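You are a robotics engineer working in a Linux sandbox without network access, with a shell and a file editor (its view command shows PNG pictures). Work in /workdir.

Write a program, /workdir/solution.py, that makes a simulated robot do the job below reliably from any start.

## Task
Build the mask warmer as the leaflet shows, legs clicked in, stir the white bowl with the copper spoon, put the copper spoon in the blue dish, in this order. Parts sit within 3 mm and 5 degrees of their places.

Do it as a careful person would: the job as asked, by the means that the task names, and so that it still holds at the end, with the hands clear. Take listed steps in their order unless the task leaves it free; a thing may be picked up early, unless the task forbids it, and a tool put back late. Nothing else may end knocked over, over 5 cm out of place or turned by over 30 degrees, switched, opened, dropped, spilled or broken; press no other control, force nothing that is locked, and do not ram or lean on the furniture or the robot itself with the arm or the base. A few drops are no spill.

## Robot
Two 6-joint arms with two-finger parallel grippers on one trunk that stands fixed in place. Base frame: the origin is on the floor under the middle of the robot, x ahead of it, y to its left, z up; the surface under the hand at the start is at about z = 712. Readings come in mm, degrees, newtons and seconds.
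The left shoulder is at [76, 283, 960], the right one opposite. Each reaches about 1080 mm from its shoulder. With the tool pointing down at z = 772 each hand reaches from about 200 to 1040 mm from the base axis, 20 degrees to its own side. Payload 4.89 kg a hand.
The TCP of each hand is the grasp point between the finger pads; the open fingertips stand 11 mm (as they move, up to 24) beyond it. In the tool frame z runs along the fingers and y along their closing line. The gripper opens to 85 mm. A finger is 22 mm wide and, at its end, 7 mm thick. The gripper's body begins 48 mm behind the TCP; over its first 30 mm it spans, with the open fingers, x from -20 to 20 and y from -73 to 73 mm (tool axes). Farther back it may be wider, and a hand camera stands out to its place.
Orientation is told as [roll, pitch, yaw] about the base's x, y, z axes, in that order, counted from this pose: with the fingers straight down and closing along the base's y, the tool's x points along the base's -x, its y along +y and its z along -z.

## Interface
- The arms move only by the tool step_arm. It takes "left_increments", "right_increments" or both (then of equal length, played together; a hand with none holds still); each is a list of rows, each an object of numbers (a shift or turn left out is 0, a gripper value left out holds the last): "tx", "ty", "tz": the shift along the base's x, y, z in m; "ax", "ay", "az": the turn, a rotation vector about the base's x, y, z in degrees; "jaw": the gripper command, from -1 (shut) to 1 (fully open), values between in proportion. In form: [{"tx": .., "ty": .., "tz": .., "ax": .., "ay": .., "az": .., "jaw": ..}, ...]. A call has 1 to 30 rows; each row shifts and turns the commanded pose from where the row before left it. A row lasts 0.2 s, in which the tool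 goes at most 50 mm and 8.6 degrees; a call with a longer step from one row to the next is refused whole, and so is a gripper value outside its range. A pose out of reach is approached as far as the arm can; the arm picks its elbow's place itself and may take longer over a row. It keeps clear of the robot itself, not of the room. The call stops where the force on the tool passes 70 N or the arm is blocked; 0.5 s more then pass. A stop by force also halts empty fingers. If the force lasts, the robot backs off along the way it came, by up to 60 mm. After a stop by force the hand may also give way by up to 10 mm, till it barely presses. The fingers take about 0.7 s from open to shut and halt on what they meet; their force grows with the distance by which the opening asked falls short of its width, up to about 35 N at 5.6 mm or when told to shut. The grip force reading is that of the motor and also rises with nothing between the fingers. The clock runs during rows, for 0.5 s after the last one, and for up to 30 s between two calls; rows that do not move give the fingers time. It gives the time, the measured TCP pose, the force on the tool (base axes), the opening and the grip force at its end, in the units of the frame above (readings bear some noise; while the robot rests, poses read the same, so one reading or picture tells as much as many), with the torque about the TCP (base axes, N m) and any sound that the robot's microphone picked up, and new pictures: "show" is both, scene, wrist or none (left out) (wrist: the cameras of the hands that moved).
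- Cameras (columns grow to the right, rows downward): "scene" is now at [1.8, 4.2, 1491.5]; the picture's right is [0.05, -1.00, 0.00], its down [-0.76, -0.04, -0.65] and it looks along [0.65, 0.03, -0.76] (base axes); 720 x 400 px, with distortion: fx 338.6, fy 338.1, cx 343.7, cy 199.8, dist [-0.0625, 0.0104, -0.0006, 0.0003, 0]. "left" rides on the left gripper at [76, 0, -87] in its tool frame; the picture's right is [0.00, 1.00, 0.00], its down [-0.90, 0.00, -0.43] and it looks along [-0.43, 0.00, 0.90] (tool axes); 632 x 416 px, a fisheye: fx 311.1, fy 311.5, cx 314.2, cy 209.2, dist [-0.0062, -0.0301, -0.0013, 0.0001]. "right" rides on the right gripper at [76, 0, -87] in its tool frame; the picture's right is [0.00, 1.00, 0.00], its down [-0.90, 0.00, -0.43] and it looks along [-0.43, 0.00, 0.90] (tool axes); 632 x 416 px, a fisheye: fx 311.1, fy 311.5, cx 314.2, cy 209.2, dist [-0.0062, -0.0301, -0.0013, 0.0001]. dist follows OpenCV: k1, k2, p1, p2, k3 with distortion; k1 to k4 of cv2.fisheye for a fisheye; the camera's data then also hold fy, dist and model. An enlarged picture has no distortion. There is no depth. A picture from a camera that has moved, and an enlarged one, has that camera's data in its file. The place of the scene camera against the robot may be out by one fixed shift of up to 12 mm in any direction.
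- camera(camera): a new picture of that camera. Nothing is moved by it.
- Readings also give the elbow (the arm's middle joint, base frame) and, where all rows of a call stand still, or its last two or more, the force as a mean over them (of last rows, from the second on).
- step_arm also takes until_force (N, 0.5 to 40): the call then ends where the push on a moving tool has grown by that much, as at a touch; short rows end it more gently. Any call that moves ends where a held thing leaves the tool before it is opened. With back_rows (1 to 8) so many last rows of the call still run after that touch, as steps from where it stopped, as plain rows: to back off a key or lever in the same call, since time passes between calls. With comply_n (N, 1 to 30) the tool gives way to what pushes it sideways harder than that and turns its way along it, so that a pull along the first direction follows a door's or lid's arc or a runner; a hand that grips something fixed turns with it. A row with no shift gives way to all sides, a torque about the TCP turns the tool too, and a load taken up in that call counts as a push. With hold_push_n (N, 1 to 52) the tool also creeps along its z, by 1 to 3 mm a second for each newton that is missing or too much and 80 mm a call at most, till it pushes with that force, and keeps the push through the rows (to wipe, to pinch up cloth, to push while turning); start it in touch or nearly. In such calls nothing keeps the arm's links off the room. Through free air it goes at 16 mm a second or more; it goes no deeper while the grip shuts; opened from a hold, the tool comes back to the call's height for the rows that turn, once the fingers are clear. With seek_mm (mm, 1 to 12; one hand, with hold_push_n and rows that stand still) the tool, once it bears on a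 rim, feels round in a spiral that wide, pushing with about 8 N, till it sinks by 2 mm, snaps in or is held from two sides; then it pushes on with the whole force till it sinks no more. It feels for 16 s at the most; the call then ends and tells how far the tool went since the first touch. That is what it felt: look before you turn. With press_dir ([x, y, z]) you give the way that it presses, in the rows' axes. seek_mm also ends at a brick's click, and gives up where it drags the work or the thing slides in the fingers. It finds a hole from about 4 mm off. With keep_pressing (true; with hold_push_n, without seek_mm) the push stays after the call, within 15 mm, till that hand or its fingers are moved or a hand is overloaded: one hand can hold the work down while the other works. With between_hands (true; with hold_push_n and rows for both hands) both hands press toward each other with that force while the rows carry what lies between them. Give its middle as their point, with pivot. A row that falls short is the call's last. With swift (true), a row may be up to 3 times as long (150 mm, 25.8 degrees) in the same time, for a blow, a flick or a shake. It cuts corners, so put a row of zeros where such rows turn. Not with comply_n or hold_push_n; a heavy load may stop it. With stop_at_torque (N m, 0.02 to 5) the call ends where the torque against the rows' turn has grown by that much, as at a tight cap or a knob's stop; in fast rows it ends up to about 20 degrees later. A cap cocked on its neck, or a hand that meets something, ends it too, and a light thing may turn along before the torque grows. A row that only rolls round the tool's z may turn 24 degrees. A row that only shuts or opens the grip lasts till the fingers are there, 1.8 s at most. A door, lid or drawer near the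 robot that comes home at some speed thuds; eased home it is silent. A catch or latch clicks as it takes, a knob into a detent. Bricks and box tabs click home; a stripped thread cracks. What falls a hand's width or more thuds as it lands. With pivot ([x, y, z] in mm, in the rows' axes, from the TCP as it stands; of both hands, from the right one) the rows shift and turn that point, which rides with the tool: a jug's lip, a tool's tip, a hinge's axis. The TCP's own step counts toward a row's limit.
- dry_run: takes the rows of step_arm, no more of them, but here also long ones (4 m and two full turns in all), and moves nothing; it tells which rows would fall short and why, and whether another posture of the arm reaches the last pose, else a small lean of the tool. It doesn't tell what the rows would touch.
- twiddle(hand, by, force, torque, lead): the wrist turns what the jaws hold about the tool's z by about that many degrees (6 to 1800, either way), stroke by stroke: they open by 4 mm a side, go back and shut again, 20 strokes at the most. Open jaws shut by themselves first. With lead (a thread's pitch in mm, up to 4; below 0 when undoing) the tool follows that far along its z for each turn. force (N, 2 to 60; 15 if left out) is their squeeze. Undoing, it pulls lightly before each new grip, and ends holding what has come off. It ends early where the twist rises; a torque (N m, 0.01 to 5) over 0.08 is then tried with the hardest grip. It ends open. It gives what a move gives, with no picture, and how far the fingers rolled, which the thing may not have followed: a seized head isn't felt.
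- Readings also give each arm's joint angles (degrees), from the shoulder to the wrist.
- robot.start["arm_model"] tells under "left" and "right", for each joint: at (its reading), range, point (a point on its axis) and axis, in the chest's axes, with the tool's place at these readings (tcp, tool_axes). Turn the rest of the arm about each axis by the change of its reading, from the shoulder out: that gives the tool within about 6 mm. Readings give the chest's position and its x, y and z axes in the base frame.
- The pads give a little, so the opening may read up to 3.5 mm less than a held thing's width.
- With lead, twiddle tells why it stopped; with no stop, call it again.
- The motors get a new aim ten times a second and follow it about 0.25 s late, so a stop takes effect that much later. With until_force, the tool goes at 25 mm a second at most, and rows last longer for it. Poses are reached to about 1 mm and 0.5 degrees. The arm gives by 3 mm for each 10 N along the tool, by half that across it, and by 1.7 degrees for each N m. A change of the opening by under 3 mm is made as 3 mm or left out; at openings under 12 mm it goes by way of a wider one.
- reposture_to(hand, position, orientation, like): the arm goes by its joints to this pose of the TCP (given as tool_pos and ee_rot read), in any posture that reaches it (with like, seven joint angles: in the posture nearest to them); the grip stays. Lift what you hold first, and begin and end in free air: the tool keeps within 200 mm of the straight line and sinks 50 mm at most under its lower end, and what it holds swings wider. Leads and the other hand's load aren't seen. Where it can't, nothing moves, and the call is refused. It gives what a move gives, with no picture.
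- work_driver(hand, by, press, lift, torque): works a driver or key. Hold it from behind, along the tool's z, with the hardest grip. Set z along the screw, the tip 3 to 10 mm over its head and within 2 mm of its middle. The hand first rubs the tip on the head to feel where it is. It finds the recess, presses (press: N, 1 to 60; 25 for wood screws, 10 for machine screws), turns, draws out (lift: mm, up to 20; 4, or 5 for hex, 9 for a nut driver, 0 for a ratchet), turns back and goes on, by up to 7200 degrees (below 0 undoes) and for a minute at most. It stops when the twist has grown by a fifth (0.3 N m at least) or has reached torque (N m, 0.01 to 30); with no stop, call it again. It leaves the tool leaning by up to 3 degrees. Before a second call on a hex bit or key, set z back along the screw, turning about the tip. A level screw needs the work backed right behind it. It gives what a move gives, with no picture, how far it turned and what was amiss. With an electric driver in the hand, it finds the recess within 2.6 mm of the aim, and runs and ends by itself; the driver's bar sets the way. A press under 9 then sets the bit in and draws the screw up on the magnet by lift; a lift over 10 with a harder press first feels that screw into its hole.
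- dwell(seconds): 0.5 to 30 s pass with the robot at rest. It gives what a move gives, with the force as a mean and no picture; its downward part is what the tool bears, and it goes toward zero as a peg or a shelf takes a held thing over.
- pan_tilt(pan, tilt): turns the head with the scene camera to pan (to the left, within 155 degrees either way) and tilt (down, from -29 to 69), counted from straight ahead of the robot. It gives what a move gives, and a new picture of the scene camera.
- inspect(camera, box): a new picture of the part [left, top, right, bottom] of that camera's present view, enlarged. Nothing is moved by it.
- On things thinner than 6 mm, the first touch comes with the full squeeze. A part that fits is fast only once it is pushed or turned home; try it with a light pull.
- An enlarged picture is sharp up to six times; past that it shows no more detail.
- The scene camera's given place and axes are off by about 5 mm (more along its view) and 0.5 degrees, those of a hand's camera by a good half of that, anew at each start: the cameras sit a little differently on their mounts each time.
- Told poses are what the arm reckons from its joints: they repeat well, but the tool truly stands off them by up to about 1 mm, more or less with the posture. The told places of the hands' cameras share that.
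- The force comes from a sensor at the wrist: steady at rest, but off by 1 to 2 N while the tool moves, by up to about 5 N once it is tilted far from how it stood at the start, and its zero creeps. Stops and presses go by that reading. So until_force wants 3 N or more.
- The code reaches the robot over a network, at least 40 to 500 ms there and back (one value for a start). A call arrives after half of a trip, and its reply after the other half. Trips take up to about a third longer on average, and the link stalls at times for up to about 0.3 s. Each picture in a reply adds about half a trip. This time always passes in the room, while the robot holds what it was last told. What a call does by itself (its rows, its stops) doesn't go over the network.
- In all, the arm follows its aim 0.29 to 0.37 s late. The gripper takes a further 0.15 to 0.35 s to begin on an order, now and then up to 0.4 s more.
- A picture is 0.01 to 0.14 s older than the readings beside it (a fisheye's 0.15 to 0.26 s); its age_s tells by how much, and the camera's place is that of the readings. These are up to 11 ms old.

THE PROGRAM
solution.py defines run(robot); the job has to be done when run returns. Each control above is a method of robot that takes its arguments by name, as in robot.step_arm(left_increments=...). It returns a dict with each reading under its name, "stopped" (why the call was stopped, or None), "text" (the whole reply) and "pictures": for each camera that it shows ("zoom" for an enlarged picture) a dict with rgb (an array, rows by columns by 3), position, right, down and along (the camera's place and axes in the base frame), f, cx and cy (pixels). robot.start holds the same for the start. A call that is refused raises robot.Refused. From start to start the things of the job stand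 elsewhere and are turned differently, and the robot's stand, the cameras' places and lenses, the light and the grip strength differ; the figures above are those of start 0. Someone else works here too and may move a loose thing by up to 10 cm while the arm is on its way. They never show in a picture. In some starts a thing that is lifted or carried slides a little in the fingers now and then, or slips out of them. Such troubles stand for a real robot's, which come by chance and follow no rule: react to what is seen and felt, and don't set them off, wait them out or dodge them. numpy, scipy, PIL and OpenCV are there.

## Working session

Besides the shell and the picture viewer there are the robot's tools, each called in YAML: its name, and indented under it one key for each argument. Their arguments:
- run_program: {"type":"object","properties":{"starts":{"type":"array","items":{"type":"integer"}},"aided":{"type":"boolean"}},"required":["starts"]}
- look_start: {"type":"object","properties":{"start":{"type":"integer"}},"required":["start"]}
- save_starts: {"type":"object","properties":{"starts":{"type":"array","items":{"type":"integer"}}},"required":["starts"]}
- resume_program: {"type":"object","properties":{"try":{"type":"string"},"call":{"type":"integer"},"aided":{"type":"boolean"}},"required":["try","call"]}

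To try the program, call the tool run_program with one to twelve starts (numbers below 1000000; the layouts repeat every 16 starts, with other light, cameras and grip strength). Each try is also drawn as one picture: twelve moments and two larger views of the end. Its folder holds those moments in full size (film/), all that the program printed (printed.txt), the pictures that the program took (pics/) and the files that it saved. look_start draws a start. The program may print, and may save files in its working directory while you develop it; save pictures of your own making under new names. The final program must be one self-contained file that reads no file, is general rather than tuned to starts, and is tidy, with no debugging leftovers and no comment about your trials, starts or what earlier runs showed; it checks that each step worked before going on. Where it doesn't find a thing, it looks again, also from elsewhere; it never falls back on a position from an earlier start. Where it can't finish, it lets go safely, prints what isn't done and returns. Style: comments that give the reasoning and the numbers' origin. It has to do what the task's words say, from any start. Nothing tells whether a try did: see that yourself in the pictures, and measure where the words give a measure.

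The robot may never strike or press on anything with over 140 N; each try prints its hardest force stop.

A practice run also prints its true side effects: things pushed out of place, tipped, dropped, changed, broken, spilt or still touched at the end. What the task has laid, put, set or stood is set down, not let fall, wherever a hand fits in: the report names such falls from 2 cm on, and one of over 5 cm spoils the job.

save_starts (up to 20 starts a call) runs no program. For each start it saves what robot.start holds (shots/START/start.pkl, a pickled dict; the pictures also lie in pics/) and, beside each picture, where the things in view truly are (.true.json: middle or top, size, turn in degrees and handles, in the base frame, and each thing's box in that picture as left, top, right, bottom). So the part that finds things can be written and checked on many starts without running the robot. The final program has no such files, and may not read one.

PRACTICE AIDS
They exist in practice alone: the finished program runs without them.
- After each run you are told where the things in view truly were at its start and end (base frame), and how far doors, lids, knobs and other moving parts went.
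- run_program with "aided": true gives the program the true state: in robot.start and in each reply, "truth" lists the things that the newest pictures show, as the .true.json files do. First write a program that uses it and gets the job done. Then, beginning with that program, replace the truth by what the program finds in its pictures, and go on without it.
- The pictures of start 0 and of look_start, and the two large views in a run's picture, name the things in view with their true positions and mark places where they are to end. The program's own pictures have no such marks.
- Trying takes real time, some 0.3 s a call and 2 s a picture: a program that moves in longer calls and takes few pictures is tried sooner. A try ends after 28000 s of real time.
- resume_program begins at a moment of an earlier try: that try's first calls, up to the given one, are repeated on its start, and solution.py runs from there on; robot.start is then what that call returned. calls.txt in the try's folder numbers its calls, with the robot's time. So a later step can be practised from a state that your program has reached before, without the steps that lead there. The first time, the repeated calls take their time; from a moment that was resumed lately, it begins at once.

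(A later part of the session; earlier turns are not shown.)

View /tmp/c212.png

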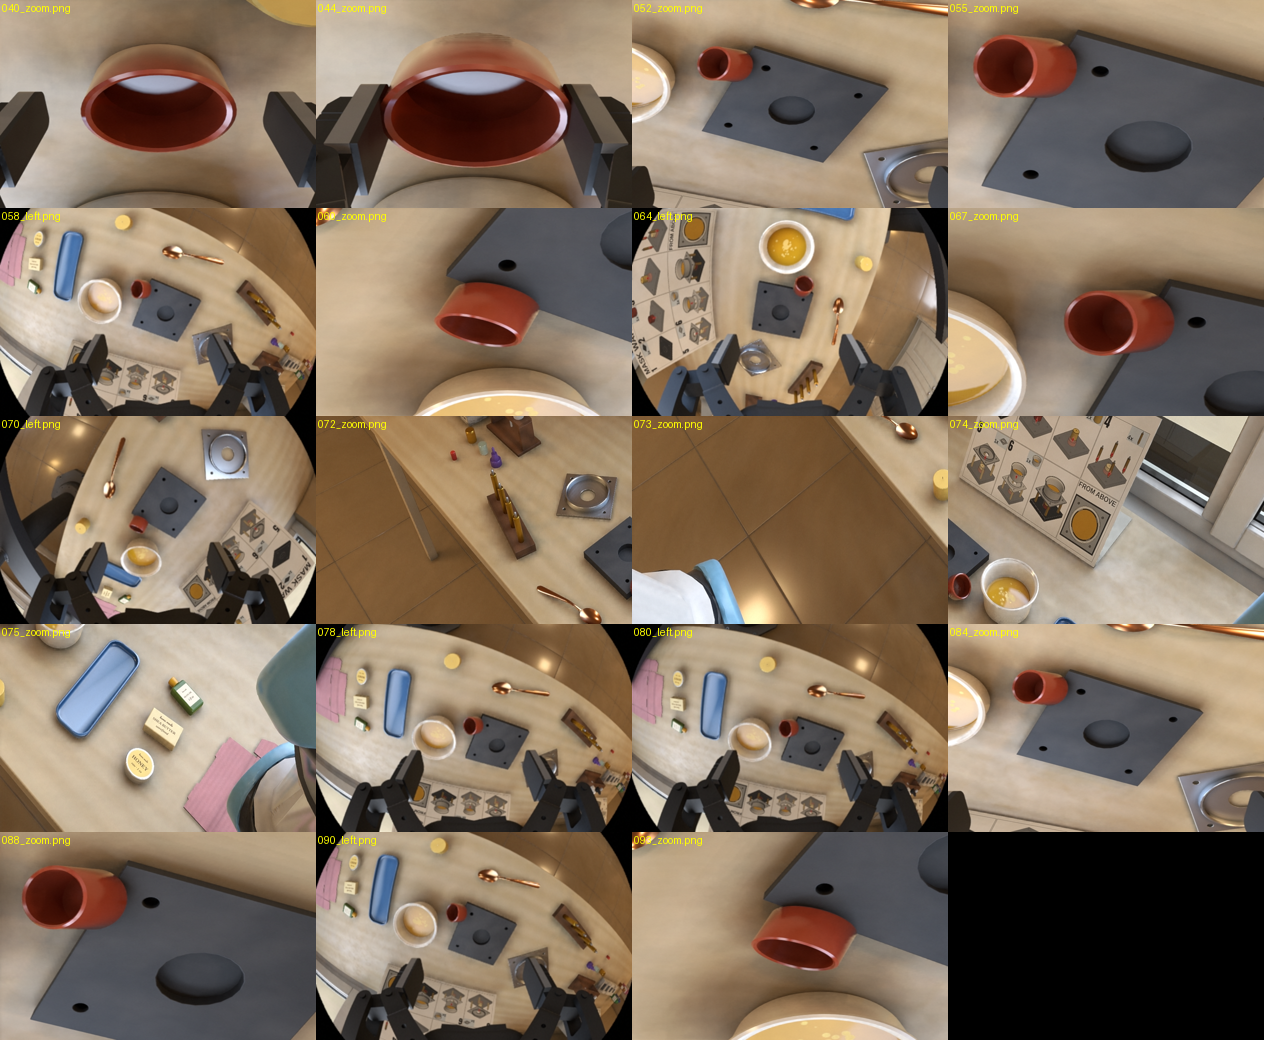

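```bash
cd /workdir/dev; cat p1_geom.py p2_shapes.py
```

```text
"""Builds the mask warmer, stirs its bowl and lays the spoon in its dish, all with the left hand.

The leaflet's order is: the cup into the base, the candle into the cup, the four legs into the base,
the plate onto the legs, the bowl into the plate's ring.

The head's camera tells roughly where things are. The hand's camera then measures each from close by,
by fitting its outline to the picture's edges: just before it is taken, while it is in the fingers, and
once it has been set down. The last millimetres down are always gone by feel. A step that goes wrong
raises Trouble and is begun again from what the cameras then show.

Lengths are in mm, angles in degrees and forces in N.
"""
import functools
import itertools

import cv2
import numpy as np
from scipy.ndimage import median_filter
from scipy.optimize import least_squares
from scipy.spatial import Delaunay, KDTree
from scipy.spatial.transform import Rotation


# ------------------------------------------------------------------ poses
# A pose is a 4x4 matrix, in the base frame unless it is said otherwise.

# The table's height as it is told; the fingertips measure it before anything is taken.
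TABLE = 712.0
UP = np.array([0.0, 0.0, 1.0])
inv = np.linalg.inv
norm = np.linalg.norm


def turn(vector):
    """Rotation matrix of a rotation vector in degrees."""
    return Rotation.from_rotvec(np.asarray(vector, float), degrees=True).as_matrix()


def turn_vector(R):
    return Rotation.from_matrix(R[:3, :3]).as_rotvec(degrees=True)


def pose(place=(0, 0, 0), R=np.eye(3)):
    T = np.eye(4)
    T[:3, :3], T[:3, 3] = R, place
    return T


def flat(x, y, z, yaw=0.0):
    """A level pose."""
    return pose((x, y, z), turn(yaw * UP))


def raised(T, height):
    return pose(height * UP) @ T


def nudged(T, d):
    """T shifted by d[:3] and turned about its own origin by d[3:] (degrees)."""
    return pose(T[:3, 3] + d[:3], turn(d[3:]) @ T[:3, :3])


def about(T, point, axis):
    """The nudge that turns T about an axis through a point."""
    return np.concatenate([np.cross(np.radians(axis), T[:3, 3] - point), axis])


def apply(T, points):
    return np.asarray(points, float) @ T[:3, :3].T + T[:3, 3]


def heading(vector):
    return np.degrees(np.arctan2(vector[1], vector[0]))


def tilt(T):
    """Angle between a part's own up and the vertical."""
    return np.degrees(np.arccos(np.clip(T[2, 2], -1, 1)))


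def apart(A, B):
    """Level distance between two poses."""
    return norm(A[:2, 3] - B[:2, 3])


def wrap(angle, period=360):
    return (angle + period / 2) % period - period / 2


# ------------------------------------------------------------------ shapes
# The parts are found by their edges, which hold up under any light. Each shape has its
# origin in the middle of its underside. The sizes were measured in enlarged pictures.

def line(*corners, step=3.0):
    """Points along a chain of corners, each with its direction."""
    rows = []
    for a, b in itertools.pairwise(np.array(corners, float)):
        count = max(1, round(norm(b - a) / step))
        share = (np.arange(count)[:, None] + 0.5) / count
        rows.append(np.hstack([a + share * (b - a), np.tile((b - a) / norm(b - a), (count, 1))]))
    return np.vstack(rows)


def circle(radius, z, x=0.0, y=0.0):
    """Points on a level circle, each with its direction."""
    a = np.linspace(0, 2 * np.pi, int(np.clip(3 * radius, 20, 90)), endpoint=False)
    c, s = np.cos(a), np.sin(a)
    return np.column_stack([x + radius * c, y + radius * s, z + 0 * a, -s, c, 0 * a])


def oblong(x, y, z, corner=0.0):
    """A rectangle of these half sizes with rounded corners."""
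    angles = np.radians(np.linspace(0, 90, 5 if corner else 1))
    ring = [(sx * (x - corner) + corner * np.cos(a + k * np.pi / 2),
             sy * (y - corner) + corner * np.sin(a + k * np.pi / 2), z)
            for k, (sx, sy) in enumerate([(1, 1), (-1, 1), (-1, -1), (1, -1)]) for a in angles]
    return line(*ring, ring[0])


class Box:
    """A solid between two corners."""

    def __init__(self, low, high):
        self.low, self.high = np.minimum(low, high), np.maximum(low, high)

    def crossed(self, start, way):
        """Which of the lines from start to start + way pass through it."""
        a, b = (self.low - start) / way, (self.high - start) / way
        enter, leave = np.minimum(a, b).max(1), np.maximum(a, b).min(1)
        return np.maximum(enter, 0) < np.minimum(leave, 1)

    def points(self):
        """Points on its faces, closer together than a leg is thick."""
        ticks = [np.linspace(a, b, int((b - a) / 9) + 2) for a, b in zip(self.low, self.high)]
        grid = np.stack(np.meshgrid(*ticks), -1).reshape(-1, 3)
        return grid[((grid == self.low) | (grid == self.high)).any(1)]


class Tube:
    """An upright tube, solid if its inner radius is 0."""

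    def __init__(self, inner, outer, low, high):
        self.inner, self.outer, self.low, self.high = inner, outer, low, high

    def crossed(self, start, way):
        """Which of the lines from start to start + way pass through its wall."""
        ends = np.clip((np.array([[self.low], [self.high]]) - start[:, 2]) / way[:, 2], 0, 1)
        first, last = ends.min(0), ends.max(0)
        nearest = -(start[:, :2] * way[:, :2]).sum(1) / (way[:, :2] ** 2).sum(1)
        radii = [norm(start[:, :2] + t[:, None] * way[:, :2], axis=1)
                 for t in (first, last, np.clip(nearest, first, last))]
        return (first < last) & (radii[2] < self.outer) & (np.maximum(*radii[:2]) >= self.inner)

    def points(self):
        """Points on its two rims."""
        return np.vstack([circle(self.outer, z)[:, :3] for z in (self.low, self.high)])


class Shape:
    """edges: points with directions. solids: what hides edges. walls: round walls, whose outline
    depends on the viewpoint, as (radius, z) below and above. period: the turn after which it
    looks the same (0 if round). colour: a test that should hold at the points of patch, and not
    at those of halo. least: the share of its edges that shows under any light."""

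    def __init__(self, name, edges, solids=(), walls=(), period=0, colour=None, patch=None, halo=(), least=0.6):
        self.name, self.edges = name, np.vstack(edges)
        self.solids, self.walls, self.period, self.least = solids, walls, period, least
        self.colour, self.patch, self.halo = colour, patch, np.reshape(halo, (-1, 3))
        self.radius = norm(self.edges[:, :2], axis=1).max()
        self.points = np.vstack([self.edges[::3, :3], *(solid.points() for solid in solids)])
        self.height = self.points[:, 2].max()
        self.size = norm(self.points - self.height / 2 * UP, axis=1).max()

    def middle(self, T):
        return apply(T, self.height / 2 * UP)

    def outline(self, T, eye):
        """The edges as seen from the point eye, in the shape's own frame."""
        eye = apply(inv(T), eye)
        rows = [self.edges]
        for (r0, z0), (r1, z1) in self.walls:
            slope = (r1 - r0) / (z1 - z0)
            reach = (r0 + slope * (eye[2] - z0)) / max(norm(eye[:2]), 1e-6)
            if abs(reach) < 1:
                for side in (-1, 1):
                    a = np.arctan2(eye[1], eye[0]) + side * np.arccos(reach)
                    out = np.array([np.cos(a), np.sin(a), 0])
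                    rows.append(line(r0 * out + z0 * UP, r1 * out + z1 * UP, step=2.0))
        return np.vstack(rows)


class Bowl(Shape):
    def outline(self, T, eye):
        """Its oil stays level. White on white shows no edge, so its lip counts only where the
        ground lies behind it, and the shoulder inside its lip only where the oil does."""
        eye = apply(inv(T), eye)
        lip, shoulder, oil, foot = circle(61.4, 63.2), circle(52.8, 56.3), circle(48.8, OIL), circle(50.3, 2.3)
        oil[:, 2] -= oil[:, :2] @ T[2, :2]

        def before(ring, other):
            share = (other[0, 2] - eye[2]) / (ring[0, 2] - eye[2])
            return norm(eye[:2] + share * (ring[:, :2] - eye[:2]), axis=1) < other[0, 0]

        return np.vstack([lip[~before(lip, foot)], shoulder[before(shoulder, circle(48, OIL))], oil, foot])


def disc(inner, outer, z):
    """Points on a level ring between two radii."""
    return np.vstack([circle(r, z)[::3, :3] for r in np.linspace(inner, outer, 3)])


def stripes(a, b, *sides):
    """Points from a to b, set off along y by each of the sides."""
    return np.vstack([line(a, b)[:, :3] + (0, side, 0) for side in sides])


# Colours are told against the table around the thing, which takes the light's own colour out:
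# how much lighter, redder (red over green) and yellower (green over blue), in logarithms.
# The limits are wide, since colour only has to tell apart things whose outlines are alike.
def glass_red(light, red, yellow):
    return (light < -0.2) & (red > 0.26)


def wax(light, red, yellow):
    return (light > 0.02) & (red < 0.09) & (yellow - red > 0.08)


def golden(light, red, yellow):
    return yellow > 0.3


def blue(light, red, yellow):
    return red + yellow < -0.3


def slate(light, red, yellow):
    return (light < -0.1) & (red + yellow < -0.15)


def walnut(light, red, yellow):
    return (light < -0.2) & (red > 0)


def copper(light, red, yellow):
    return red > 0.11


# The legs' holes in the base and the plate, and those in the block. Solids are a little smaller
# than the parts, so that they don't hide the parts' own edges.
SOCKETS = [(x, y) for x in (-52, 52) for y in (-52, 52)]
SLOTS = [(x, 0) for x in (-75, -25, 25, 75)]
BASE = Shape("base", [oblong(75, 75, 20), circle(25, 20)] + [circle(4.5, 20, *s) for s in SOCKETS],
             [Box((-74, -74, 0), (74, 74, 19.5))], period=90,
             colour=slate, patch=disc(35, 65, 20))
BLOCK = Shape("leg block", [oblong(100, 25, 20), oblong(100, 25, 2)], [Box((-99.5, -24.5, 0), (99.5, 24.5, 19.5))],
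              period=180, colour=walnut, patch=oblong(92, 18, 20)[::2, :3], least=0.5)
CUP = Shape("cup", [circle(24, 30), circle(21, 30), circle(24, 0)], [Tube(21.5, 23.5, 0, 29.5)],
            [((24, 0), (24, 30))], colour=glass_red, patch=disc(17, 22, 30), least=0.7)
CANDLE = Shape("candle", [circle(18.9, 39.3), circle(18.9, 1)], [Tube(0, 18.4, 0, 39)],
               [((19, 1), (19, 39))], colour=wax, patch=disc(5, 14, 40), least=0.7)
LEG = Shape("leg", [circle(7, 11), circle(7, 76.8), circle(3, 77.5), circle(1.2, 89.5)[::2]],
            [Tube(0, 3.5, 0, 11), Tube(0, 6.7, 11, 76.8), Tube(0, 2.7, 77, 85.8)],
            [((7, 11), (7, 76.8)), ((3, 77), (3, 85.8)), ((3, 85.8), (1.2, 89.5))], colour=golden, least=0.56,
            patch=stripes((0, 0, 15), (0, 0, 73), -3, 3), halo=stripes((0, 0, 15), (0, 0, 73), -14, 14))
PLATE = Shape("plate", [oblong(70, 70, 5), circle(20, 5), circle(55.5, 18.5), circle(53.5, 16)]
              + [circle(4, 5, *s) for s in SOCKETS],
              [Box((-69, -69, 0), (69, 69, 4.5)), Tube(54.5, 57.5, 5, 17.5)], period=90, least=0.55)
# The oil's surface, over the bowl's underside.
OIL = 23.3
BOWL = Bowl("bowl", [circle(61.4, 63.2), circle(48.8, OIL), circle(50.3, 0)],
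            [Tube(0, 49.5, 1, 20), Tube(51, 53, 20, 40), Tube(53.2, 56, 40, 56), Tube(57, 60.5, 59.5, 62)],
            colour=golden, patch=disc(30, 44, OIL), least=0.55)
DISH = Shape("dish", [oblong(107.5, 37, 13, 22)], [Box((-100, -30, 0), (100, 30, 3))], period=180,
             colour=blue, patch=oblong(102, 31, 12, 18)[::2, :3], halo=oblong(113, 43, 12, 26)[::2, :3])
# One side of the spoon, from the end of its handle to the tip of its bowl: x, half width, z.
SPOON_SIDE = np.array([
    (-87.5, 0, 2.3), (-86, 3, 2.3), (-83, 5.7, 2.3), (-78, 6.3, 2.8), (-64, 5.9, 5.4), (-44, 4.9, 9), (-24, 3.7, 12.6),
    (-4, 2.8, 15.5), (16, 2.3, 15.5), (26, 2.3, 11.3), (35, 2.8, 8.4), (37.4, 8, 8.8), (43.5, 13.3, 9), (52.4, 16.2, 9),
    (62, 16.5, 9), (73, 14, 8.6), (82, 8.8, 8.5), (86, 4, 8.5), (87.5, 0, 8.3)])
SPOON = Shape("spoon", [line(*SPOON_SIDE), line(*SPOON_SIDE * (1, -1, 1))], period=360, colour=copper, least=0.52,
              patch=np.vstack([stripes((-75, 0, 4), (0, 0, 15), 0), disc(4, 11, 6) + (60, 0, 0)]),
              halo=np.vstack([stripes((-75, 0, 4), (20, 0, 10), -15, 15), stripes((45, 0, 8), (75, 0, 8), -26, 26)]))

# These two hide what they stand on, and they sag in the fingers, which can take them only by a side.
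BROAD = (PLATE, BOWL)
# A leg that has fallen lies on its side, and the spoon may lie face down, on its neck and its tip.
ON_ITS_SIDE = pose((-44, 0, 7), turn((0, 90, 0)))
FACE_DOWN = pose((0, 0, 17.5), turn((0, 6.5, 0)) @ turn((180, 0, 0)))
LYING_LEG = Shape("lying leg", [oblong(33, 7, 7)], period=180, colour=golden,
                  patch=apply(ON_ITS_SIDE, LEG.patch), halo=stripes((-27, 0, 7), (27, 0, 7), -14, 14))
# Dropped in the bowl, it lies from the far wall over the near lip, at about 30 degrees.
PROPPED = pose((0, 0, 40), turn((0, 30, 0)))
PROPPED_SPOON = Shape("propped spoon", [line(*apply(PROPPED, SPOON_SIDE * (1, side, 1))) for side in (-1, 1)],
                      period=360, colour=copper, patch=apply(PROPPED, SPOON.patch))
# Where a part may come to rest: the outline to search for, the part's poses in that outline's
# frame, and heights over the table. The base and the block are 20 mm high, their holes end at
# 9 mm, and what lies on the legs is at about 95 mm.
LANDINGS = {CUP: [(CUP, [pose()], (0, 10, 20))], CANDLE: [(CANDLE, [pose()], (0, 20))],
            LEG: [(LYING_LEG, [ON_ITS_SIDE], (0, 10, 20)), (LEG, [pose()], (9,))],
            PLATE: [(PLATE, [pose()], (0, 95))], BOWL: [(BOWL, [pose()], (0, 95))],
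            SPOON: [(SPOON, [pose(), FACE_DOWN], (0, 20)), (PROPPED_SPOON, [PROPPED, PROPPED @ FACE_DOWN], (95,))]}
# The room that the finished warmer takes up over its base, with 5 mm to spare.
WARMER = [Box((-75, -75, 0), (75, 75, 96)), Tube(0, 66, 0, 160)]
# A leg in the block tips at a touch, so the hand keeps 4 mm from it, right up to over its pin.
AROUND_LEG = [Tube(0, 11, 11, 98)]


def landings(shape):
    """What the robot doesn't lift can only stand on the table."""
    return LANDINGS.get(shape, [(shape, [pose()], (0,))])


def fingertip(gap):
    """How far the fingertips stand beyond the TCP: the linkage swings them on an arc."""
    return np.interp(gap, [0, 14, 25, 37, 48, 60, 85], [23.9, 24.4, 24.0, 22.8, 21.2, 18.8, 11.1])


def hand_solids(gap):
    """The gripper in the tool frame, a little oversize, for masking it in its camera's pictures."""
    tip, half = fingertip(gap), gap / 2
    solids = [Box((-40, -48, -260), (40, 48, -62))]
    for s in (-1, 1):
        solids += [Box((-13, s * (half - 0.7), tip - 40), (13, s * (half + 10), tip + 2)),
                   Box((-11, s * half, tip - 40), (11, s * (half + 17), tip - 5)),
                   Box((-21, s * (half - 1), tip - 60), (21, s * (half + 24), tip - 38)),
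                   Box((-21, s * 5, -85), (21, s * (67 + gap / 9), tip - 56))]
    return solids


@functools.cache
def hand_points(gap):
    """Points all over the gripper and the housing of its camera, in the tool frame."""
    return np.vstack([box.points() for box in [*hand_solids(gap), Box((45, -24, -125), (102, 24, -70))]])
```

```bash
cd /workdir/dev; cat p3_vision.py p4_arm.py
```

```text
# ------------------------------------------------------------------ pictures

class View:
    """A picture with its camera. blockers: (pose, solids) of what rides with that camera."""

    def __init__(self, picture, blockers=()):
        self.picture, self.blockers = picture, list(blockers)
        axes = np.column_stack([picture[k] for k in ("right", "down", "along")])
        self.camera = pose(picture["position"], axes)

    def logs(self):
        """In logarithms an edge is as strong in shade as in the sun; the 20 keeps the grain down."""
        return np.log(cv2.GaussianBlur(np.float32(self.picture["rgb"]), (0, 0), 0.8) + 20)

    def project(self, points):
        """The pixels of points. What lies over 60 degrees off a fisheye's axis is put out of the picture."""
        c = self.picture
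        x, y, z = np.moveaxis(apply(inv(self.camera), points), -1, 0)
        if c.get("model") == "fisheye":
            r = np.hypot(x, y) + 1e-9
            a = np.arctan2(r, z)
            scale = np.where(a < 1.05, a * np.polyval([*c["dist"][::-1], 1], a * a), 9) / r
        else:
            scale = 1 / np.maximum(z, 1e-3)
            if c.get("model") == "radial":
                # Only for aiming enlargements, so the tiny tangential terms are left out.
                scale = scale * np.polyval([c["dist"][1], c["dist"][0], 1], (x * x + y * y) * scale ** 2)
        return np.stack([c["f"] * x * scale + c["cx"], c.get("fy", c["f"]) * y * scale + c["cy"]], -1)

    def inside(self, pixels, border=3):
        return ((pixels >= border) & (pixels < np.array(self.picture["rgb"].shape[1::-1]) - border)).all(-1)

    def sees(self, points, blockers=()):
        """Which points are in the picture and not behind one of the solids."""
        eye = self.camera[:3, 3]
        seen = self.inside(self.project(points))
        starts = points + 0.8 * (eye - points) / norm(eye - points, axis=1, keepdims=True)
        for T, solids in [*self.blockers, *blockers]:
            start = apply(inv(T), starts)
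            way = apply(inv(T), eye) - start + 1e-7
            for solid in solids:
                seen &= ~solid.crossed(start, way)
        return seen

    def pixel(self, point):
        """The size of a pixel at that point, in mm."""
        return norm(point - self.camera[:3, 3]) / self.picture["f"]

    def tints(self):
        """Each pixel's lightness, redness and yellowness against the median of the 30 cm around it."""
        cell = max(4.0, 20 * self.picture["f"] / (self.camera[2, 3] - TABLE))
        coarse = cv2.resize(self.logs, None, fx=1 / cell, fy=1 / cell, interpolation=cv2.INTER_AREA)
        around = cv2.resize(median_filter(coarse, (15, 15, 1)), self.logs.shape[1::-1])
        return (self.logs - around) @ np.float32([[1 / 3, 1, 0], [1 / 3, -1, 1], [1 / 3, 0, -1]])

    def tinted(self, colour, points):
        """Which of these points (rows by columns of them) pass that colour test."""
        pixels = self.project(points)
        return colour(*np.moveaxis(sample(self.tints, pixels), -1, 0)) & self.inside(pixels)


def stitched(tiles):
    """One picture from enlargements that share their camera's place and axes."""
    f = tiles[0]["f"]
    corners = np.vstack([(np.array([(0, 0), t["rgb"].shape[1::-1]]) - (t["cx"], t["cy"])) * f / t["f"]
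                         for t in tiles])
    (left, top), (width, height) = corners.min(0), np.ptp(corners, axis=0).astype(int)
    rgb = np.zeros((height, width, 3), np.uint8)
    for t in tiles:
        k = f / t["f"]
        shift = np.array([[k, 0, -left - k * t["cx"]], [0, k, -top - k * t["cy"]]])
        cv2.warpAffine(np.uint8(t["rgb"]), shift, (width, height), rgb, borderMode=cv2.BORDER_TRANSPARENT)
    return dict(tiles[0], rgb=rgb, fy=f, cx=-left, cy=-top)


def sample(image, pixels):
    return cv2.remap(image, np.clip(pixels, -9, 9999).astype(np.float32), None, cv2.INTER_LINEAR,
                     borderMode=cv2.BORDER_REPLICATE)


def edge_matches(view, shape, T, window, others=()):
    """For each visible edge point of the shape at T, the picture's edge within window mm of it.
    Gives the points (shape frame), the edges' pixels, their normals, and whether one was found."""
    rows = shape.outline(T, view.camera[:3, 3])
    rows = rows[view.sees(apply(T, rows[:, :3]), [(T, shape.solids), *others])]
    if not len(rows):
        return np.zeros((0, 3)), np.zeros((0, 2)), np.zeros((0, 2)), np.zeros(0, bool)
    pixels = view.project(apply(T, rows[:, :3]))
    along = view.project(apply(T, rows[:, :3] + 0.1 * rows[:, 3:])) - pixels
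    along /= norm(along, axis=1, keepdims=True) + 1e-12
    normal = along[:, ::-1] * (1, -1)
    span = max(2.0, window / view.pixel(T[:3, 3]))
    offsets = np.arange(-np.ceil(span) - 2, np.ceil(span) + 2.1, 0.5)
    across = pixels[:, None] + offsets[:, None] * normal[:, None]
    cuts = [sample(view.logs, across + k * along[:, None]) for k in (-1.5, 0, 1.5)]
    profile = np.mean(cuts, 0)
    slope = norm(profile[:, 2:] - profile[:, :-2], axis=2)
    before, here, after, offsets = slope[:, :-2], slope[:, 1:-1], slope[:, 2:], offsets[2:-2]
    # The table's grain and soft shadows stay under 0.02 a pixel. Shiny parts are full of edges, so one
    # has to run within 27 degrees of the right way. Of several a strong, near one is taken.
    askew = norm(cuts[2] - cuts[0], axis=2)[:, 2:-2] / 3
    peak = (here >= before) & (here > after) & (here > np.maximum(0.02, 2 * askew)) & (abs(offsets) <= span)
    merit = peak * np.sqrt(here) * np.exp(-(offsets / span) ** 2)
    index = np.arange(len(rows)), merit.argmax(1)
    curve = np.minimum(before[index] - 2 * here[index] + after[index], -1e-9)
    offset = offsets[index[1]] + np.clip(0.25 * (before[index] - after[index]) / curve, -0.5, 0.5)
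    found = merit.max(1) > 0
    # Where the picture is burnt out, a missing edge tells nothing.
    keep = found | (profile[:, profile.shape[1] // 2].max(1) < np.log(252 + 20))
    return rows[keep, :3], (pixels + offset[:, None] * normal)[keep], normal[keep], found[keep]


def misses(view, T, matches):
    """How far, in pixels, the shape at T lies from the edges that were matched."""
    points, edges, normal, found = matches
    return ((view.project(apply(T, points[found])) - edges[found]) * normal[found]).sum(1)


# Fewer edge points than this, some 6 cm of outline, could agree by chance.
FEW = 25


def agreement(views, shape, T, others=()):
    """The share of the shape's visible edge points that lie on an edge, and their number. The shapes
    are true to half a millimetre; between two places of the camera comes the arm's own error of one."""
    close, count, slack = 0, 0, 0.5 if len(views) == 1 else 1.0
    for view in views:
        matches = edge_matches(view, shape, T, 2 * slack, others)
        close += np.sum(abs(misses(view, T, matches)) < max(1.2, slack / view.pixel(T[:3, 3])))
        count += len(matches[0])
    return close / max(FEW, count), count


def fit(views, shape, T, freedom, others=(), windows=(4, 2, 1, 1)):
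    """Draws the shape from T onto the edges in one or more views. freedom holds the ways in which
    it may move, one a row, each as long as such a move is likely to be."""
    freedom = np.array(freedom, float)
    x, unit = np.zeros(len(freedom)), np.eye(len(freedom))
    for window in windows:
        matched = [(view, edge_matches(view, shape, nudged(T, x @ freedom), window, others),
                    max(0.6, window / 4 / view.pixel(T[:3, 3]))) for view in views]
        for _ in range(3):
            miss, *moved = [np.concatenate([misses(view, P, matches) / scale for view, matches, scale in matched])
                            for P in (nudged(T, (x + d) @ freedom) for d in (0, *0.01 * unit))]
            slopes = (moved - miss) / 0.01
            # Stray edges count less. Neighbours err alike, so all together count as 20 readings.
            weights = 20 / max(20, len(miss)) / (1 + miss ** 2)
            x -= np.linalg.solve(slopes * weights @ slopes.T + unit, slopes * weights @ miss + x)
    return nudged(T, x @ freedom)


def wide_fit(views, shape, T, freedom, others=(), stride=0.3, enough=0.8, leaps=()):
    """fit draws the shape over no more than some 3 mm, so it is begun anew at strides to either side
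    along each freedom, and after each of the leaps, till enough of the edges agree or that makes no
    clear difference any more."""
    nudges = [k * stride * np.array(way) for way in freedom for k in range(-3, 4)] + list(leaps)
    T = fit(views, shape, T, freedom, others)
    share = agreement(views, shape, T, others)[0]
    while share < enough:
        tries = [fit(views, shape, nudged(T, nudge), freedom, others) for nudge in nudges]
        shares = [agreement(views, shape, other, others)[0] for other in tries]
        if max(shares) < share + 0.04:
            break
        T, share = tries[np.argmax(shares)], max(shares)
    return T


# Freedoms: a thing that stands slides and turns. A camera that is off along its view also shows
# it too high or too low, and one that has fallen may be tilted as well.
SLIDES = np.diag([6, 6, 0, 0, 0, 5])[[0, 1, 5]]
FLOATS = np.vstack([SLIDES, (0, 0, 7, 0, 0, 0)])


def tumbles(shape, T):
    """The freedom of a thing that may lie any way near T."""
    return [*np.diag([5] * 6)[:3], *(about(T, shape.middle(T), 6 * axis) for axis in np.eye(3))]


def leans(T):
    """The freedom of a leg in a hole of the block, where it can lean by some 12 degrees."""
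    return [*SLIDES[:2] / 10, *(about(T, apply(T, 5 * UP), 14 * axis) for axis in np.eye(3)[:2])]


def colour_share(view, shape, T, others=()):
    """How much more of the shape's own face has its colour than of the ground beside it."""
    if shape.colour is None:
        return 1.0
    shares = []
    for points in (apply(T, shape.patch), apply(T, shape.halo)):
        points = points[view.sees(points, others)]
        shares.append(view.tinted(shape.colour, points[None]).mean() if len(points) else 0.0)
    return shares[0] - shares[1]


def foot_first(views, T):
    """A lying leg's pose the right way round: its foot is brass, and the pin on its top is steel."""
    foot, pin = (np.mean([sample(view.tints, view.project(apply(T, [[(0, 0, z) for z in heights]])))[..., 2]
                          for view in views]) for heights in (range(2, 6), range(82, 86)))
    print('   ends', round(foot,2), round(pin,2)) #DBG
    return T if foot > pin else T @ pose((0, 0, 88), turn((180, 0, 0)))


def steadied(before, seen, view):
    """The pose of a leg in the fingers. One picture tells the direction of its foot well, but its distance
    only to 4 mm. So unless it has slid or swung by more, it is put on that line of sight at the height and
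    lean it had before. Measured against the holes, the outline shows the foot 0.7 mm too far from the camera."""
    old, new = (apply(T, 11 * UP) for T in (before, seen))
    if abs(new - old)[2] > 4 or norm(turn_vector(seen @ inv(before))) > 4:
        return seen
    sight = new - view.camera[:3, 3]
    return pose((new - old - sight * ((new - old)[2] / sight[2] + 0.7 / norm(sight[:2]))) * (1, 1, 0)) @ before


def search(view, shape, centre, reach, cell, count=4):
    """The likeliest poses of a shape that stands at the height of centre, within reach of it.
    The picture is redrawn as a plan at each height where the shape has edges, and the edges of
    the plan are matched against the shape's, at every place and turn."""
    rim = int(norm(shape.halo[:, :2], axis=1).max(initial=shape.radius) / cell) + 2
    ticks = np.arange(-int(reach / cell) - rim, int(reach / cell) + rim + 1) * cell
    grid = np.stack([*np.meshgrid(ticks, ticks), np.zeros((len(ticks),) * 2)], -1) + centre
    rows = shape.edges[(shape.edges[:, 2] > 1.5)]
    levels = np.round(rows[:, 2] / 4)
    smooth = cv2.GaussianBlur(view.logs, (0, 0), max(0.3, 0.35 * cell / view.pixel(centre)))
    plans = {}
    for level in np.unique(levels):
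        pixels = view.project(grid + rows[levels == level, 2].mean() * UP)
        dy, dx = np.gradient(sample(smooth, pixels), axis=(0, 1))
        # Directions as doubled angles, so that light-to-dark and dark-to-light count alike;
        # the strength levels off, so that a faint whole outline beats a bright piece of one.
        weight = view.inside(pixels) / ((dx * dx + dy * dy).sum(2) + 0.04 ** 2)
        plans[level] = [cv2.GaussianBlur(np.float32(weight * part.sum(2)), (0, 0), 0.8)
                        for part in (dx * dx - dy * dy, 2 * dx * dy)]
    if shape.colour:
        tinted = np.float32(view.tinted(shape.colour, grid + shape.patch[:, 2].mean() * UP))

    def match(plan, points, values):
        """For each place, the sum of the plan's cells under these points, times their values."""
        stamp = np.zeros((2 * rim + 1,) * 2, np.float32)
        cells = np.round(points[:, :2] / cell).astype(int) + rim
        np.add.at(stamp, (cells[:, 1], cells[:, 0]), values)
        return cv2.matchTemplate(plan, stamp, cv2.TM_CCORR)

    yaws = np.arange(0, shape.period or 1, np.degrees(2 * cell / shape.radius) if shape.period else 1)
    best, best_yaw = -np.inf, 0.0
    for yaw in yaws:
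        R = turn(yaw * UP)
        doubled = 2 * (np.arctan2(rows[:, 4], rows[:, 3]) + np.radians(yaw + 90))
        score = sum(match(plan, rows[levels == level, :3] @ R.T, wave(doubled[levels == level]) / len(rows))
                    for level, pair in plans.items() for plan, wave in zip(pair, (np.cos, np.sin)))
        if shape.colour:
            inner, outer = (match(tinted, p @ R.T, 1 / max(1, len(p))) for p in (shape.patch, shape.halo))
            score = score * (0.3 + 0.7 * np.maximum(inner - outer, 0))
        best, best_yaw = np.maximum(score, best), np.where(score > best, yaw, best_yaw)
    places = grid[rim:-rim, rim:-rim]
    found = []
    for _ in range(count):
        index = np.unravel_index(best.argmax(), best.shape)
        found.append((float(best[index]), flat(*places[index], best_yaw[index])))
        best[norm(places - places[index], axis=2) < 0.4 * shape.radius] = -np.inf
    return found


# ------------------------------------------------------------------ the arm

# The tool's axes at an orientation of [0, 0, 0].
DOWN = np.diag([-1.0, 1.0, -1.0])
# From arm_model: where the left arm's first two axes cross.
SHOULDER = np.array([60.0, 420.0, 960.0])


class Trouble(Exception):
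    """A step did not go as it should."""


def tool(yaw, lean=(0, 0)):
    """The tool's axes: leant about its own level x and y, and then turned about the vertical."""
    return turn(yaw * UP) @ turn((*lean, 0)) @ DOWN


def posture(T):
    """For the left tool at T: the arm's direction, the span from its shoulder to its wrist, and
    the last joint's angle. The lengths are those of arm_model."""
    wrist = T[:3, 3] - 242 * T[:3, 2] - SHOULDER
    azimuth = np.arctan2(wrist[1], wrist[0]) + np.arcsin(min(1, 134 / norm(wrist[:2])))
    side = np.array([-np.sin(azimuth), np.cos(azimuth), 0])
    link = np.cross(T[:3, 2], side)
    link /= norm(link)
    roll = heading((-link @ T[:3, 0], -link @ T[:3, 1]))
    return np.degrees(azimuth), norm(wrist + 134 * side - 100 * link), roll


def within_reach(T, margin=22):
    """The arm is straight at 817 mm and its last joint ends at 175 degrees; both get a margin."""
    _, span, roll = posture(T)
    return span < 817 - margin and abs(roll) < 169


def drawn_in(T):
    """T, shifted toward the shoulder if the arm would have to be all but straight for it."""
    azimuth, span, _ = posture(T)
    return pose(turn(azimuth * UP) @ (min(0, 1.1 * (807 - span)), 0, 0)) @ T


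def route(start, goal, step):
    """Poses from start to goal that begin and end gently, no more than step mm and 7 degrees apart.
    Yaw and lean change apart from each other, so a level load stays level, and the yaw goes the
    way round that the last joint can follow."""
    ends = []
    for T in (start, goal):
        _, _, z, w = Rotation.from_matrix(T[:3, :3] @ DOWN).as_quat()
        azimuth, _, roll = posture(T)
        yaw = azimuth + roll + wrap(2 * heading((w, z)) - azimuth - roll)
        ends.append(np.array([*T[:3, 3], yaw, *turn_vector(turn(-yaw * UP) @ T[:3, :3] @ DOWN)[:2]]))
    change = ends[1] - ends[0]
    # Half way, the eased motion is 1.5 times as fast as its mean.
    count = int(1.5 * max(norm(change[:3]) / step, norm(change[3:]) / 7)) + 1
    shares = np.arange(1, count + 1) / count
    return [pose(p[:3], tool(p[3], p[4:])) for p in ends[0] + np.outer(shares ** 2 * (3 - 2 * shares), change)]


class Arm:
    """One arm, with its latest readings."""

    def __init__(self, robot, side):
        self.robot, self.side, self.reply = robot, side, robot.start

    @property
    def pose(self):
        R = Rotation.from_euler("xyz", self.reply[f"{self.side}_ee_rot"], degrees=True).as_matrix()
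        return pose(self.reply[f"{self.side}_tool_pos"], R @ DOWN)

    @property
    def gap(self):
        return self.reply[f"{self.side}_grip_width"]

    def play(self, rows, **options):
        """Plays the rows and tells why they were stopped, if they were."""
        for first in range(0, len(rows), 30):
            self.reply = self.robot.step_arm(**{f"{self.side}_increments": rows[first:first + 30]}, **options)
            if self.reply["stopped"]:
                break
        return self.reply["stopped"]

    def rows(self, poses):
        """Rows are counted from the measured pose, which also makes up for sag and backlash."""
        steps = [(*(b[:3, 3] - a[:3, 3]) / 1000, *turn_vector(b[:3, :3] @ a[:3, :3].T))
                 for a, b in itertools.pairwise([self.pose, *poses])]
        return [dict(zip(("tx", "ty", "tz", "ax", "ay", "az"), map(float, step))) for step in steps]

    def follow(self, poses):
        """Goes through free air, to within three times the arm's usual error. The still rows let it
        come to rest for a picture."""
        for _ in range(2):
            stopped = self.play(self.rows(poses) + [{}, {}])
            if stopped:
                raise Trouble(stopped)
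            if norm(self.pose[:3, 3] - poses[-1][:3, 3]) < 3:
                return
            poses = route(self.pose, poses[-1], 15)
        raise Trouble("the arm fell short of its aim")

    def move(self, goal, step=40):
        self.follow(route(self.pose, goal, step))

    def creep(self, goal, step, force):
        """Goes straight to goal at step mm a row, and tells whether a touch ended that early."""
        change = goal[:3, 3] - self.pose[:3, 3]
        count = int(norm(change) / step) + 1
        poses = [pose(self.pose[:3, 3] + change * (k + 1) / count, self.pose[:3, :3]) for k in range(count)]
        stopped = self.play(self.rows(poses) + [{}], until_force=force)
        if stopped and "left the tool" in stopped:
            raise Trouble(stopped)
        return bool(stopped)

    def push(self, force, **options):
        """Pushes straight down, and tells whether something was heard to snap in."""
        self.play([{}] * 6, hold_push_n=force, press_dir=[0, 0, -1], **options)
        return "heard: snap" in self.reply["text"]

    def ease_off(self):
        """Takes back a push, which leaves the aim about half a millimetre too deep for each newton."""
        for _ in range(3):
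            force = self.reply[f"{self.side}_ft_force"][2]
            if force > 2.5:
                self.play([{"tz": force * 0.48 / 2000}] * 2 + [{}, {}])

    def open(self, gap):
        """Sets the fingers gap mm apart, of 85 at the most; 0 shuts them with their whole force."""
        self.play([{"jaw": gap / 42.5 - 1}, {}])
```

```bash
cd /workdir/dev; cat p5_world.py
```

```text
# ------------------------------------------------------------------ what stands where

# Beside the robot and high up, where the arms hide nothing of the table from the head.
PARK = {"left": (450, 540, 1150), "right": (330, -620, 1150)}
# With the camera this far off, the fingertips stay over the leaflet, which stands 270 mm high.
OVER_ALL = 440


class Thing:
    """A thing's pose is kept relative to what carries it (another thing, the arm, or None for the
    table), so that it goes along when that moves. One that is doubtful may lie any way."""

    def __init__(self, shape, T, support=None):
        self.shape, self.doubtful = shape, False
        self.put(T, support)

    def put(self, T, support):
        self.support, self.local = support, inv(support.pose) @ T if support else T

    @property
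    def pose(self):
        return self.support.pose @ self.local if self.support else self.local

    @property
    def middle(self):
        return self.shape.middle(self.pose)

    @property
    def points(self):
        return apply(self.pose, self.shape.points)

    @property
    def top(self):
        return self.points[:, 2].max()

    @property
    def in_block(self):
        return isinstance(self.support, Thing) and self.support.shape is BLOCK

    def seen_at(self, T):
        """Takes over a pose from a picture: of the turns that look alike, the nearest to the old one."""
        turned = heading((inv(self.pose) @ T)[:, 0])
        alike = turned - wrap(turned, self.shape.period) if self.shape.period else turned
        self.put(T @ flat(0, 0, 0, -alike), self.support)


class Cell:
    """The arm, the cameras and all that is known about the things on the table."""

    def __init__(self, robot):
        self.robot, self.arm, self.idle_arm = robot, Arm(robot, "left"), Arm(robot, "right")
        # ground: points over which things have been seen to stand, and where there must be table.
        self.things, self.table, self.ground = [], TABLE, []
        self.lens = View(robot.start["pictures"]["left"])
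        self.mount = inv(self.arm.pose) @ self.lens.camera
        self.mount_error, self.calibrated = np.zeros(6), False

    @property
    def load(self):
        return next((t for t in self.things if t.support is self.arm), None)

    @property
    def standing(self):
        """The freedom of a thing that stands, in the pictures of the hand's camera."""
        return SLIDES if self.calibrated else FLOATS

    def solids(self, but=()):
        """Poses and solids of the things whose places are known."""
        return [(t.pose, t.shape.solids) for t in self.things if t not in but and (t.support or not t.doubtful)]

    # -------------------------------------------------------------- moving

    def bulk(self, gap):
        """Points that outline the hand and its load, in the tool frame."""
        load = [apply(self.load.local, self.load.shape.points)] if self.load else []
        return np.vstack([hand_points(gap), *load])

    def covered(self, points, height, but, planned=()):
        """Whether one of the points is inside a thing, or has one within that height over it.
        planned: poses and solids of things that are yet to come."""
        return any(solid.crossed(apply(inv(P), points), np.tile(height * P[2, :3] + 1e-7, (len(points), 1))).any()
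                   for P, solids in [*self.solids(but), *planned] for solid in solids)

    def clear(self, T, gap, but, planned=()):
        """Whether the hand can come straight down to T. Its fingertips may touch what is under them."""
        points = apply(raised(T, 5), hand_points(gap))
        legs = [(t.pose, AROUND_LEG) for t in self.things if t.in_block and t not in but]
        return points[:, 2].min() > self.table and not self.covered(points, 200, but, [*planned, *legs])

    def safe_height(self, T):
        """The height of the TCP at which the hand and its load, near T, pass 18 mm over each thing
        that they come within 25 mm of. The table's other odds and ends are not known; they get 35 mm."""
        points = apply(T, self.bulk(self.arm.gap)[::5])
        floor = np.full(len(points), self.table + 35)
        for thing in self.things:
            if thing is not self.load:
                spread = norm(thing.points[:, :2] - thing.middle[:2], axis=1).max()
                near = norm(points[:, :2] - thing.middle[:2], axis=1) < spread + 25
                floor[near] = np.maximum(floor[near], thing.top)
        return T[2, 3] + (floor + 18 - points[:, 2]).max()

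    def travel(self, goal):
        """Goes up, across and down to goal, no higher than it takes to clear the things on the way.
        Of the 50 mm that a row allows, a load gets less, and the oil least, so that it doesn't slop."""
        step = 40 if not self.load else 22 if self.load.shape is BOWL else 32
        start = self.arm.pose
        height = max(max(T[2, 3], self.safe_height(T)) for T in [start, *route(start, goal, 25)])
        stops = [start, *(raised(T, height - T[2, 3]) for T in (start, goal)), goal]
        self.arm.follow([drawn_in(T) for a, b in itertools.pairwise(stops) for T in route(a, b, step)])

    # -------------------------------------------------------------- seeing

    def aimed(self, picture=None, hand=None):
        """A view of the hand's camera, put right by the mount's error. Without a picture it only
        tells what would be seen."""
        hand = self.arm.pose if hand is None else hand
        view = View(picture or self.lens.picture, [(hand, hand_solids(self.arm.gap))])
        told = view.camera if picture else hand @ self.mount
        view.camera = nudged(told, (self.mount_error.reshape(2, 3) @ hand[:3, :3].T).ravel())
        return view

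    def look(self, point, radius):
        """A picture of all within radius of a point: enlarged, unless that needs the whole view.
        A box of 110 pixels is the sixth of the view past which there is no more detail."""
        view = self.aimed()
        size = np.array(view.picture["rgb"].shape[1::-1])
        half = max(55, int(radius / view.pixel(point)))
        if half > 140:
            return self.aimed(self.robot.camera(camera="left")["pictures"]["left"])
        x, y = np.clip(view.project(point), half, size - half).astype(int).tolist()
        reply = self.robot.inspect(camera="left", box=[x - half, y - half, x + half, y + half])
        return self.aimed(reply["pictures"]["zoom"])

    def overview(self):
        """As much of the table as the arm can reach, seen from the head in four enlarged quarters."""
        self.travel(pose(PARK["left"], DOWN))
        whole = View(self.robot.start["pictures"]["scene"])
        pixels = whole.project([(x, y, self.table) for x in (270, 700, 1150) for y in (-520, 0, 560)])
        size = whole.picture["rgb"].shape[1::-1]
        xs, ys = np.linspace(np.clip(pixels.min(0), 0, size), np.clip(pixels.max(0), 0, size), 3).T.astype(int)
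        boxes = [[int(v) for v in (xs[i], ys[j], xs[i + 1], ys[j + 1])] for i in (0, 1) for j in (0, 1)]
        return View(stitched([self.robot.inspect(camera="scene", box=b)["pictures"]["zoom"] for b in boxes]))

    def guesses(self, overview, shape):
        """Where the overview suggests that a thing stands, the likeliest place first."""
        def merit(score, T):
            """The head's camera may be a centimetre off, so the match is judged with the height left free."""
            T = wide_fit([overview], shape, T, FLOATS, enough=0.75)
            return score * agreement([overview], shape, T)[0] * max(0.1, colour_share(overview, shape, T))

        found = search(overview, shape, np.array([700, 0, self.table]), 480, 2.5 if shape.period else 2, 6)
        merits = [0 if self.covered([shape.middle(T)], 0, ()) else merit(score, T) for score, T in found]
        return [found[i][1] for i in np.argsort(merits)[::-1]]

    def viewpoint(self, point, distance, roll=0):
        """A pose of the hand that shows the point from that distance, leaning no more than the
        reach asks for. With a load the point is looked at beside it, and only the spoon may lean.
        sight is the line from the camera to the point, in the tool's axes."""
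        azimuth = posture(pose(point, DOWN))[0]
        if self.load and self.load.shape is not SPOON:
            sight = (-0.1, -np.clip(self.load.local[1, 3] / 130, -0.4, 0.4), 0.92)
            level = turn(heading(self.load.pose[:, 0]) * UP) @ self.load.local[:3, :3].T
            options = [turn(yaw * UP) @ level for yaw in sorted(range(-180, 180, 20), key=abs)]
        else:
            sight = (-0.25, 0.25, 0.93) if self.load else (-0.37, 0, 0.93)
            options = [turn(turn(azimuth * UP) @ (0, -lean, 0)) @ tool(azimuth + roll) for lean in range(0, 50, 5)]
        for R in options:
            T = pose(point - R @ (distance * np.array(sight) + self.mount[:3, 3]), R)
            T = raised(T, max(0, self.safe_height(T) - T[2, 3]))
            if within_reach(T):
                return T
        raise Trouble("it is out of reach")

    def visit(self, point, radius, distance, roll=0):
        """Goes to look at a point."""
        self.travel(self.viewpoint(point, distance, roll))
        return self.look(point, radius)

    def recognise(self, views, thing, T, freedom, stricter=0.0, **search_options):
        """The thing's pose near T, or None if the pictures don't bear it out."""
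        others = self.solids(but=[thing])
        T = wide_fit(views, thing.shape, T, freedom, others, **search_options)
        share, count = agreement(views, thing.shape, T, others)
        return T if count >= FEW and share > thing.shape.least + stricter else None

    def merit(self, views, thing, T):
        """How well the pictures show a thing at T: 0 where another thing is, and 0 for the wrong
        colour, unless nearly all edges agree. (Colours are told against the table, so they are
        less sure on other ground.) What is mostly hidden counts less."""
        shape, others = thing.shape, self.solids(but=[thing])
        share, count = agreement(views, shape, T, others)
        merit = share * count / (count + FEW)
        coloured = merit > 0.75 or max(colour_share(view, shape, T, others) for view in views) > 0.12
        # The spoon is too thin to have solids, and its handle looks much like a leg that lies.
        handle = shape is LEG and any((abs(apply(inv(t.pose), shape.middle(T))[:2]) < (90, 9)).all()
                                      for t in self.things if t.shape is SPOON)
        return merit if coloured and not handle and not self.covered([shape.middle(T)], 0, [thing]) else 0

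    def confirm(self, thing, view=None):
        """Checks from here that a thing is about where it was, and notes its exact place. Its height and lean
        are known better than one picture can tell them, and are doubted only if the outline won't fit otherwise."""
        view = view or self.look(thing.middle, thing.shape.size + 20)
        for freedom in (SLIDES, leans(thing.pose) if thing.in_block else FLOATS):
            T = self.recognise([view], thing, thing.pose, freedom)
            if T is not None:
                thing.seen_at(T)
                return True
        return False

    def spot(self, thing):
        """Looks for a thing that stands within 35 mm of where it is expected."""
        shape, place = thing.shape, thing.pose[:3, 3]
        view = self.visit(thing.middle, shape.radius + 50, OVER_ALL)
        for _, guess in search(view, shape, place, 35, 1.4, 2):
            T = self.recognise([view], thing, guess, self.standing)
            if T is not None and self.merit([view], thing, T):
                thing.seen_at(raised(T, place[2] - T[2, 3]))
                return True
        return False

    def stations(self, thing):
        """Where to look for a lost thing, how far around, and with what roll of the hand: at its
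        last place, then as far as it may have rolled or been moved, then where the head suggests."""
        yield from ((thing.middle[:2], reach, roll) for reach, roll in ((60, 0), (200, 0), (200, 80), (200, -80)))
        if not self.load:
            overview = self.overview()
            for outline, _, _ in landings(thing.shape):
                yield from ((T[:2, 3], 200, 0) for T in self.guesses(overview, outline)[:2])

    def suspects(self, view, thing, point, reach):
        """Poses near a point of the table in which the picture may show the thing: each with the
        freedom that it has, and a handicap. A pose that is free to tilt always fits a bit better, and
        things come to rest on the table more often than on each other."""
        shape, others = thing.shape, self.solids(but=[thing])
        for outline, rests, levels in landings(shape):
            for level in levels:
                guesses = search(view, outline, np.array([*point, self.table + level]), reach, 1.2 + reach / 250)
                for T in (guess @ rest for _, guess in guesses for rest in rests):
                    ways = [(self.standing, 0), (tumbles(shape, T), 0.12)]
                    for freedom, handicap in ways if shape in LANDINGS else ways[:1]:
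                        yield fit([view], shape, T, freedom, others), freedom, handicap + 0.04 * bool(level)

    def seek(self, thing):
        """Finds a thing whichever way it lies. What one picture suggests has to hold from another
        side before the hand goes near. Two near pictures then tell its height and its tilt."""
        shape, tried = thing.shape, []

        def ranked(views, suspects):
            """The suspects that the pictures support, the best first."""
            merits = [(self.merit(views, thing, s[0]) - s[2], s) for s in suspects if s[0] is not None]
            print('   ranked', shape.name, len(views), [(round(float(m),2), _p(s[0])) for m,s in sorted(merits,key=lambda m:-m[0])[:3]]) #DBG
            return [suspect for merit, suspect in sorted(merits, key=lambda m: -m[0]) if merit > 0.3]

        def borne_out(views, suspects):
            """The same, once they have been fitted to these pictures."""
            return ranked(views, [(self.recognise(views, thing, s[0], s[1]), *s[1:]) for s in suspects])

        for point, reach, roll in self.stations(thing):
            view = self.visit(np.array([*point, self.table]), reach + shape.size, OVER_ALL, roll)
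            suspects = ranked([view], [s for s in self.suspects(view, thing, point, reach)
                                       if all(norm(shape.middle(s[0]) - place) > 15 for place in tried)])
            if not suspects:
                continue
            tried.append(shape.middle(suspects[0][0]))
            suspects = [s for s in suspects if norm(shape.middle(s[0]) - tried[-1]) < 50][:8]
            rolls = roll - np.copysign(80, roll), roll
            if not borne_out([self.visit(tried[-1], shape.size + 25, OVER_ALL, rolls[0])], suspects):
                continue
            views = [self.visit(tried[-1], shape.size + 25, 240, roll) for roll in rolls[not self.calibrated:]]
            for T, _, _ in borne_out(views, suspects):
                if shape not in LANDINGS:
                    return thing.seen_at(raised(T, self.table - T[2, 3]))
                return thing.put(foot_first(views, T) if shape is LEG and tilt(T) > 50 else T, None)
        raise Trouble(f"the {shape.name} was not found")

    def locate(self, thing):
        """What stands on another thing has moved with it, so that is looked for first, if it can be seen."""
        if not self.load:
            self.arm.open(85)
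        if thing.support and thing.shape not in BROAD:
            self.locate(thing.support)
            found = self.confirm(thing) or not thing.doubtful and self.spot(thing)
        else:
            found = not thing.doubtful and self.spot(thing)
        if not found:
            self.seek(thing)
        thing.doubtful = tilt(thing.pose) > 20
        self.ground.append(thing.points[:, :2])

    def calibrate(self, base):
        """The hand's camera sits up to 7 mm off its told place, mostly along its view. Seen with the
        hand turned three ways, the base is in one place only for the right error of the mount."""
        self.mount_error = np.zeros(6)
        shots = []
        for roll in (-90, 0, 90):
            view = self.visit(apply(base.pose, (0, 0, BASE.height)), 120, 260, roll)
            T = search(view, BASE, base.pose[:3, 3], 30, 1.5, 1)[0][1]
            T = self.recognise([view], base, T, np.diag([10, 10, 6, 0.4, 0.4, 3]))
            if T is None:
                raise Trouble("the base was not where it had been")
            base.seen_at(T)
            shots.append((view.picture, self.arm.pose, edge_matches(view, BASE, base.pose, 1)))
            base.seen_at(flat(*T[:2, 3], self.table, heading(T[:, 0])))

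        def residuals(x):
            """x counts in likely errors of the mount and the base. The edges err alike, so count an eighth."""
            self.mount_error = x[:6] * (2, 2, 5, 0.3, 0.3, 0.3)
            T = nudged(base.pose, x[6:] @ SLIDES)
            return np.concatenate([x, *(misses(self.aimed(p, hand), T, m) / 8 for p, hand, m in shots)])

        x = least_squares(residuals, np.zeros(9), loss="soft_l1").x
        if np.percentile(8 * abs(residuals(x)), 80) > 2:
            raise Trouble("the base moved while it was measured")
        base.seen_at(nudged(base.pose, x[6:] @ SLIDES))
        self.calibrated = True

    def feel_table(self, base):
        """One view can't tell a height from the camera's error along its view, so the shut
        fingertips touch the top of the base, between its recess and its edge."""
        spot = apply(base.pose, (50, 0, BASE.height))
        goal = pose(spot + fingertip(0) * UP, tool(posture(pose(spot, DOWN))[0]))
        self.arm.open(0)
        self.travel(raised(goal, 20))
        if not self.arm.creep(raised(goal, -15), 2, 4):
            raise Trouble("the base was not felt")
        step = self.arm.pose[2, 3] - goal[2, 3]
        self.table += step
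        for thing in self.things:
            if not thing.support:
                thing.put(raised(thing.pose, step), None)
        self.arm.move(raised(self.arm.pose, 30))
        self.arm.open(85)
```

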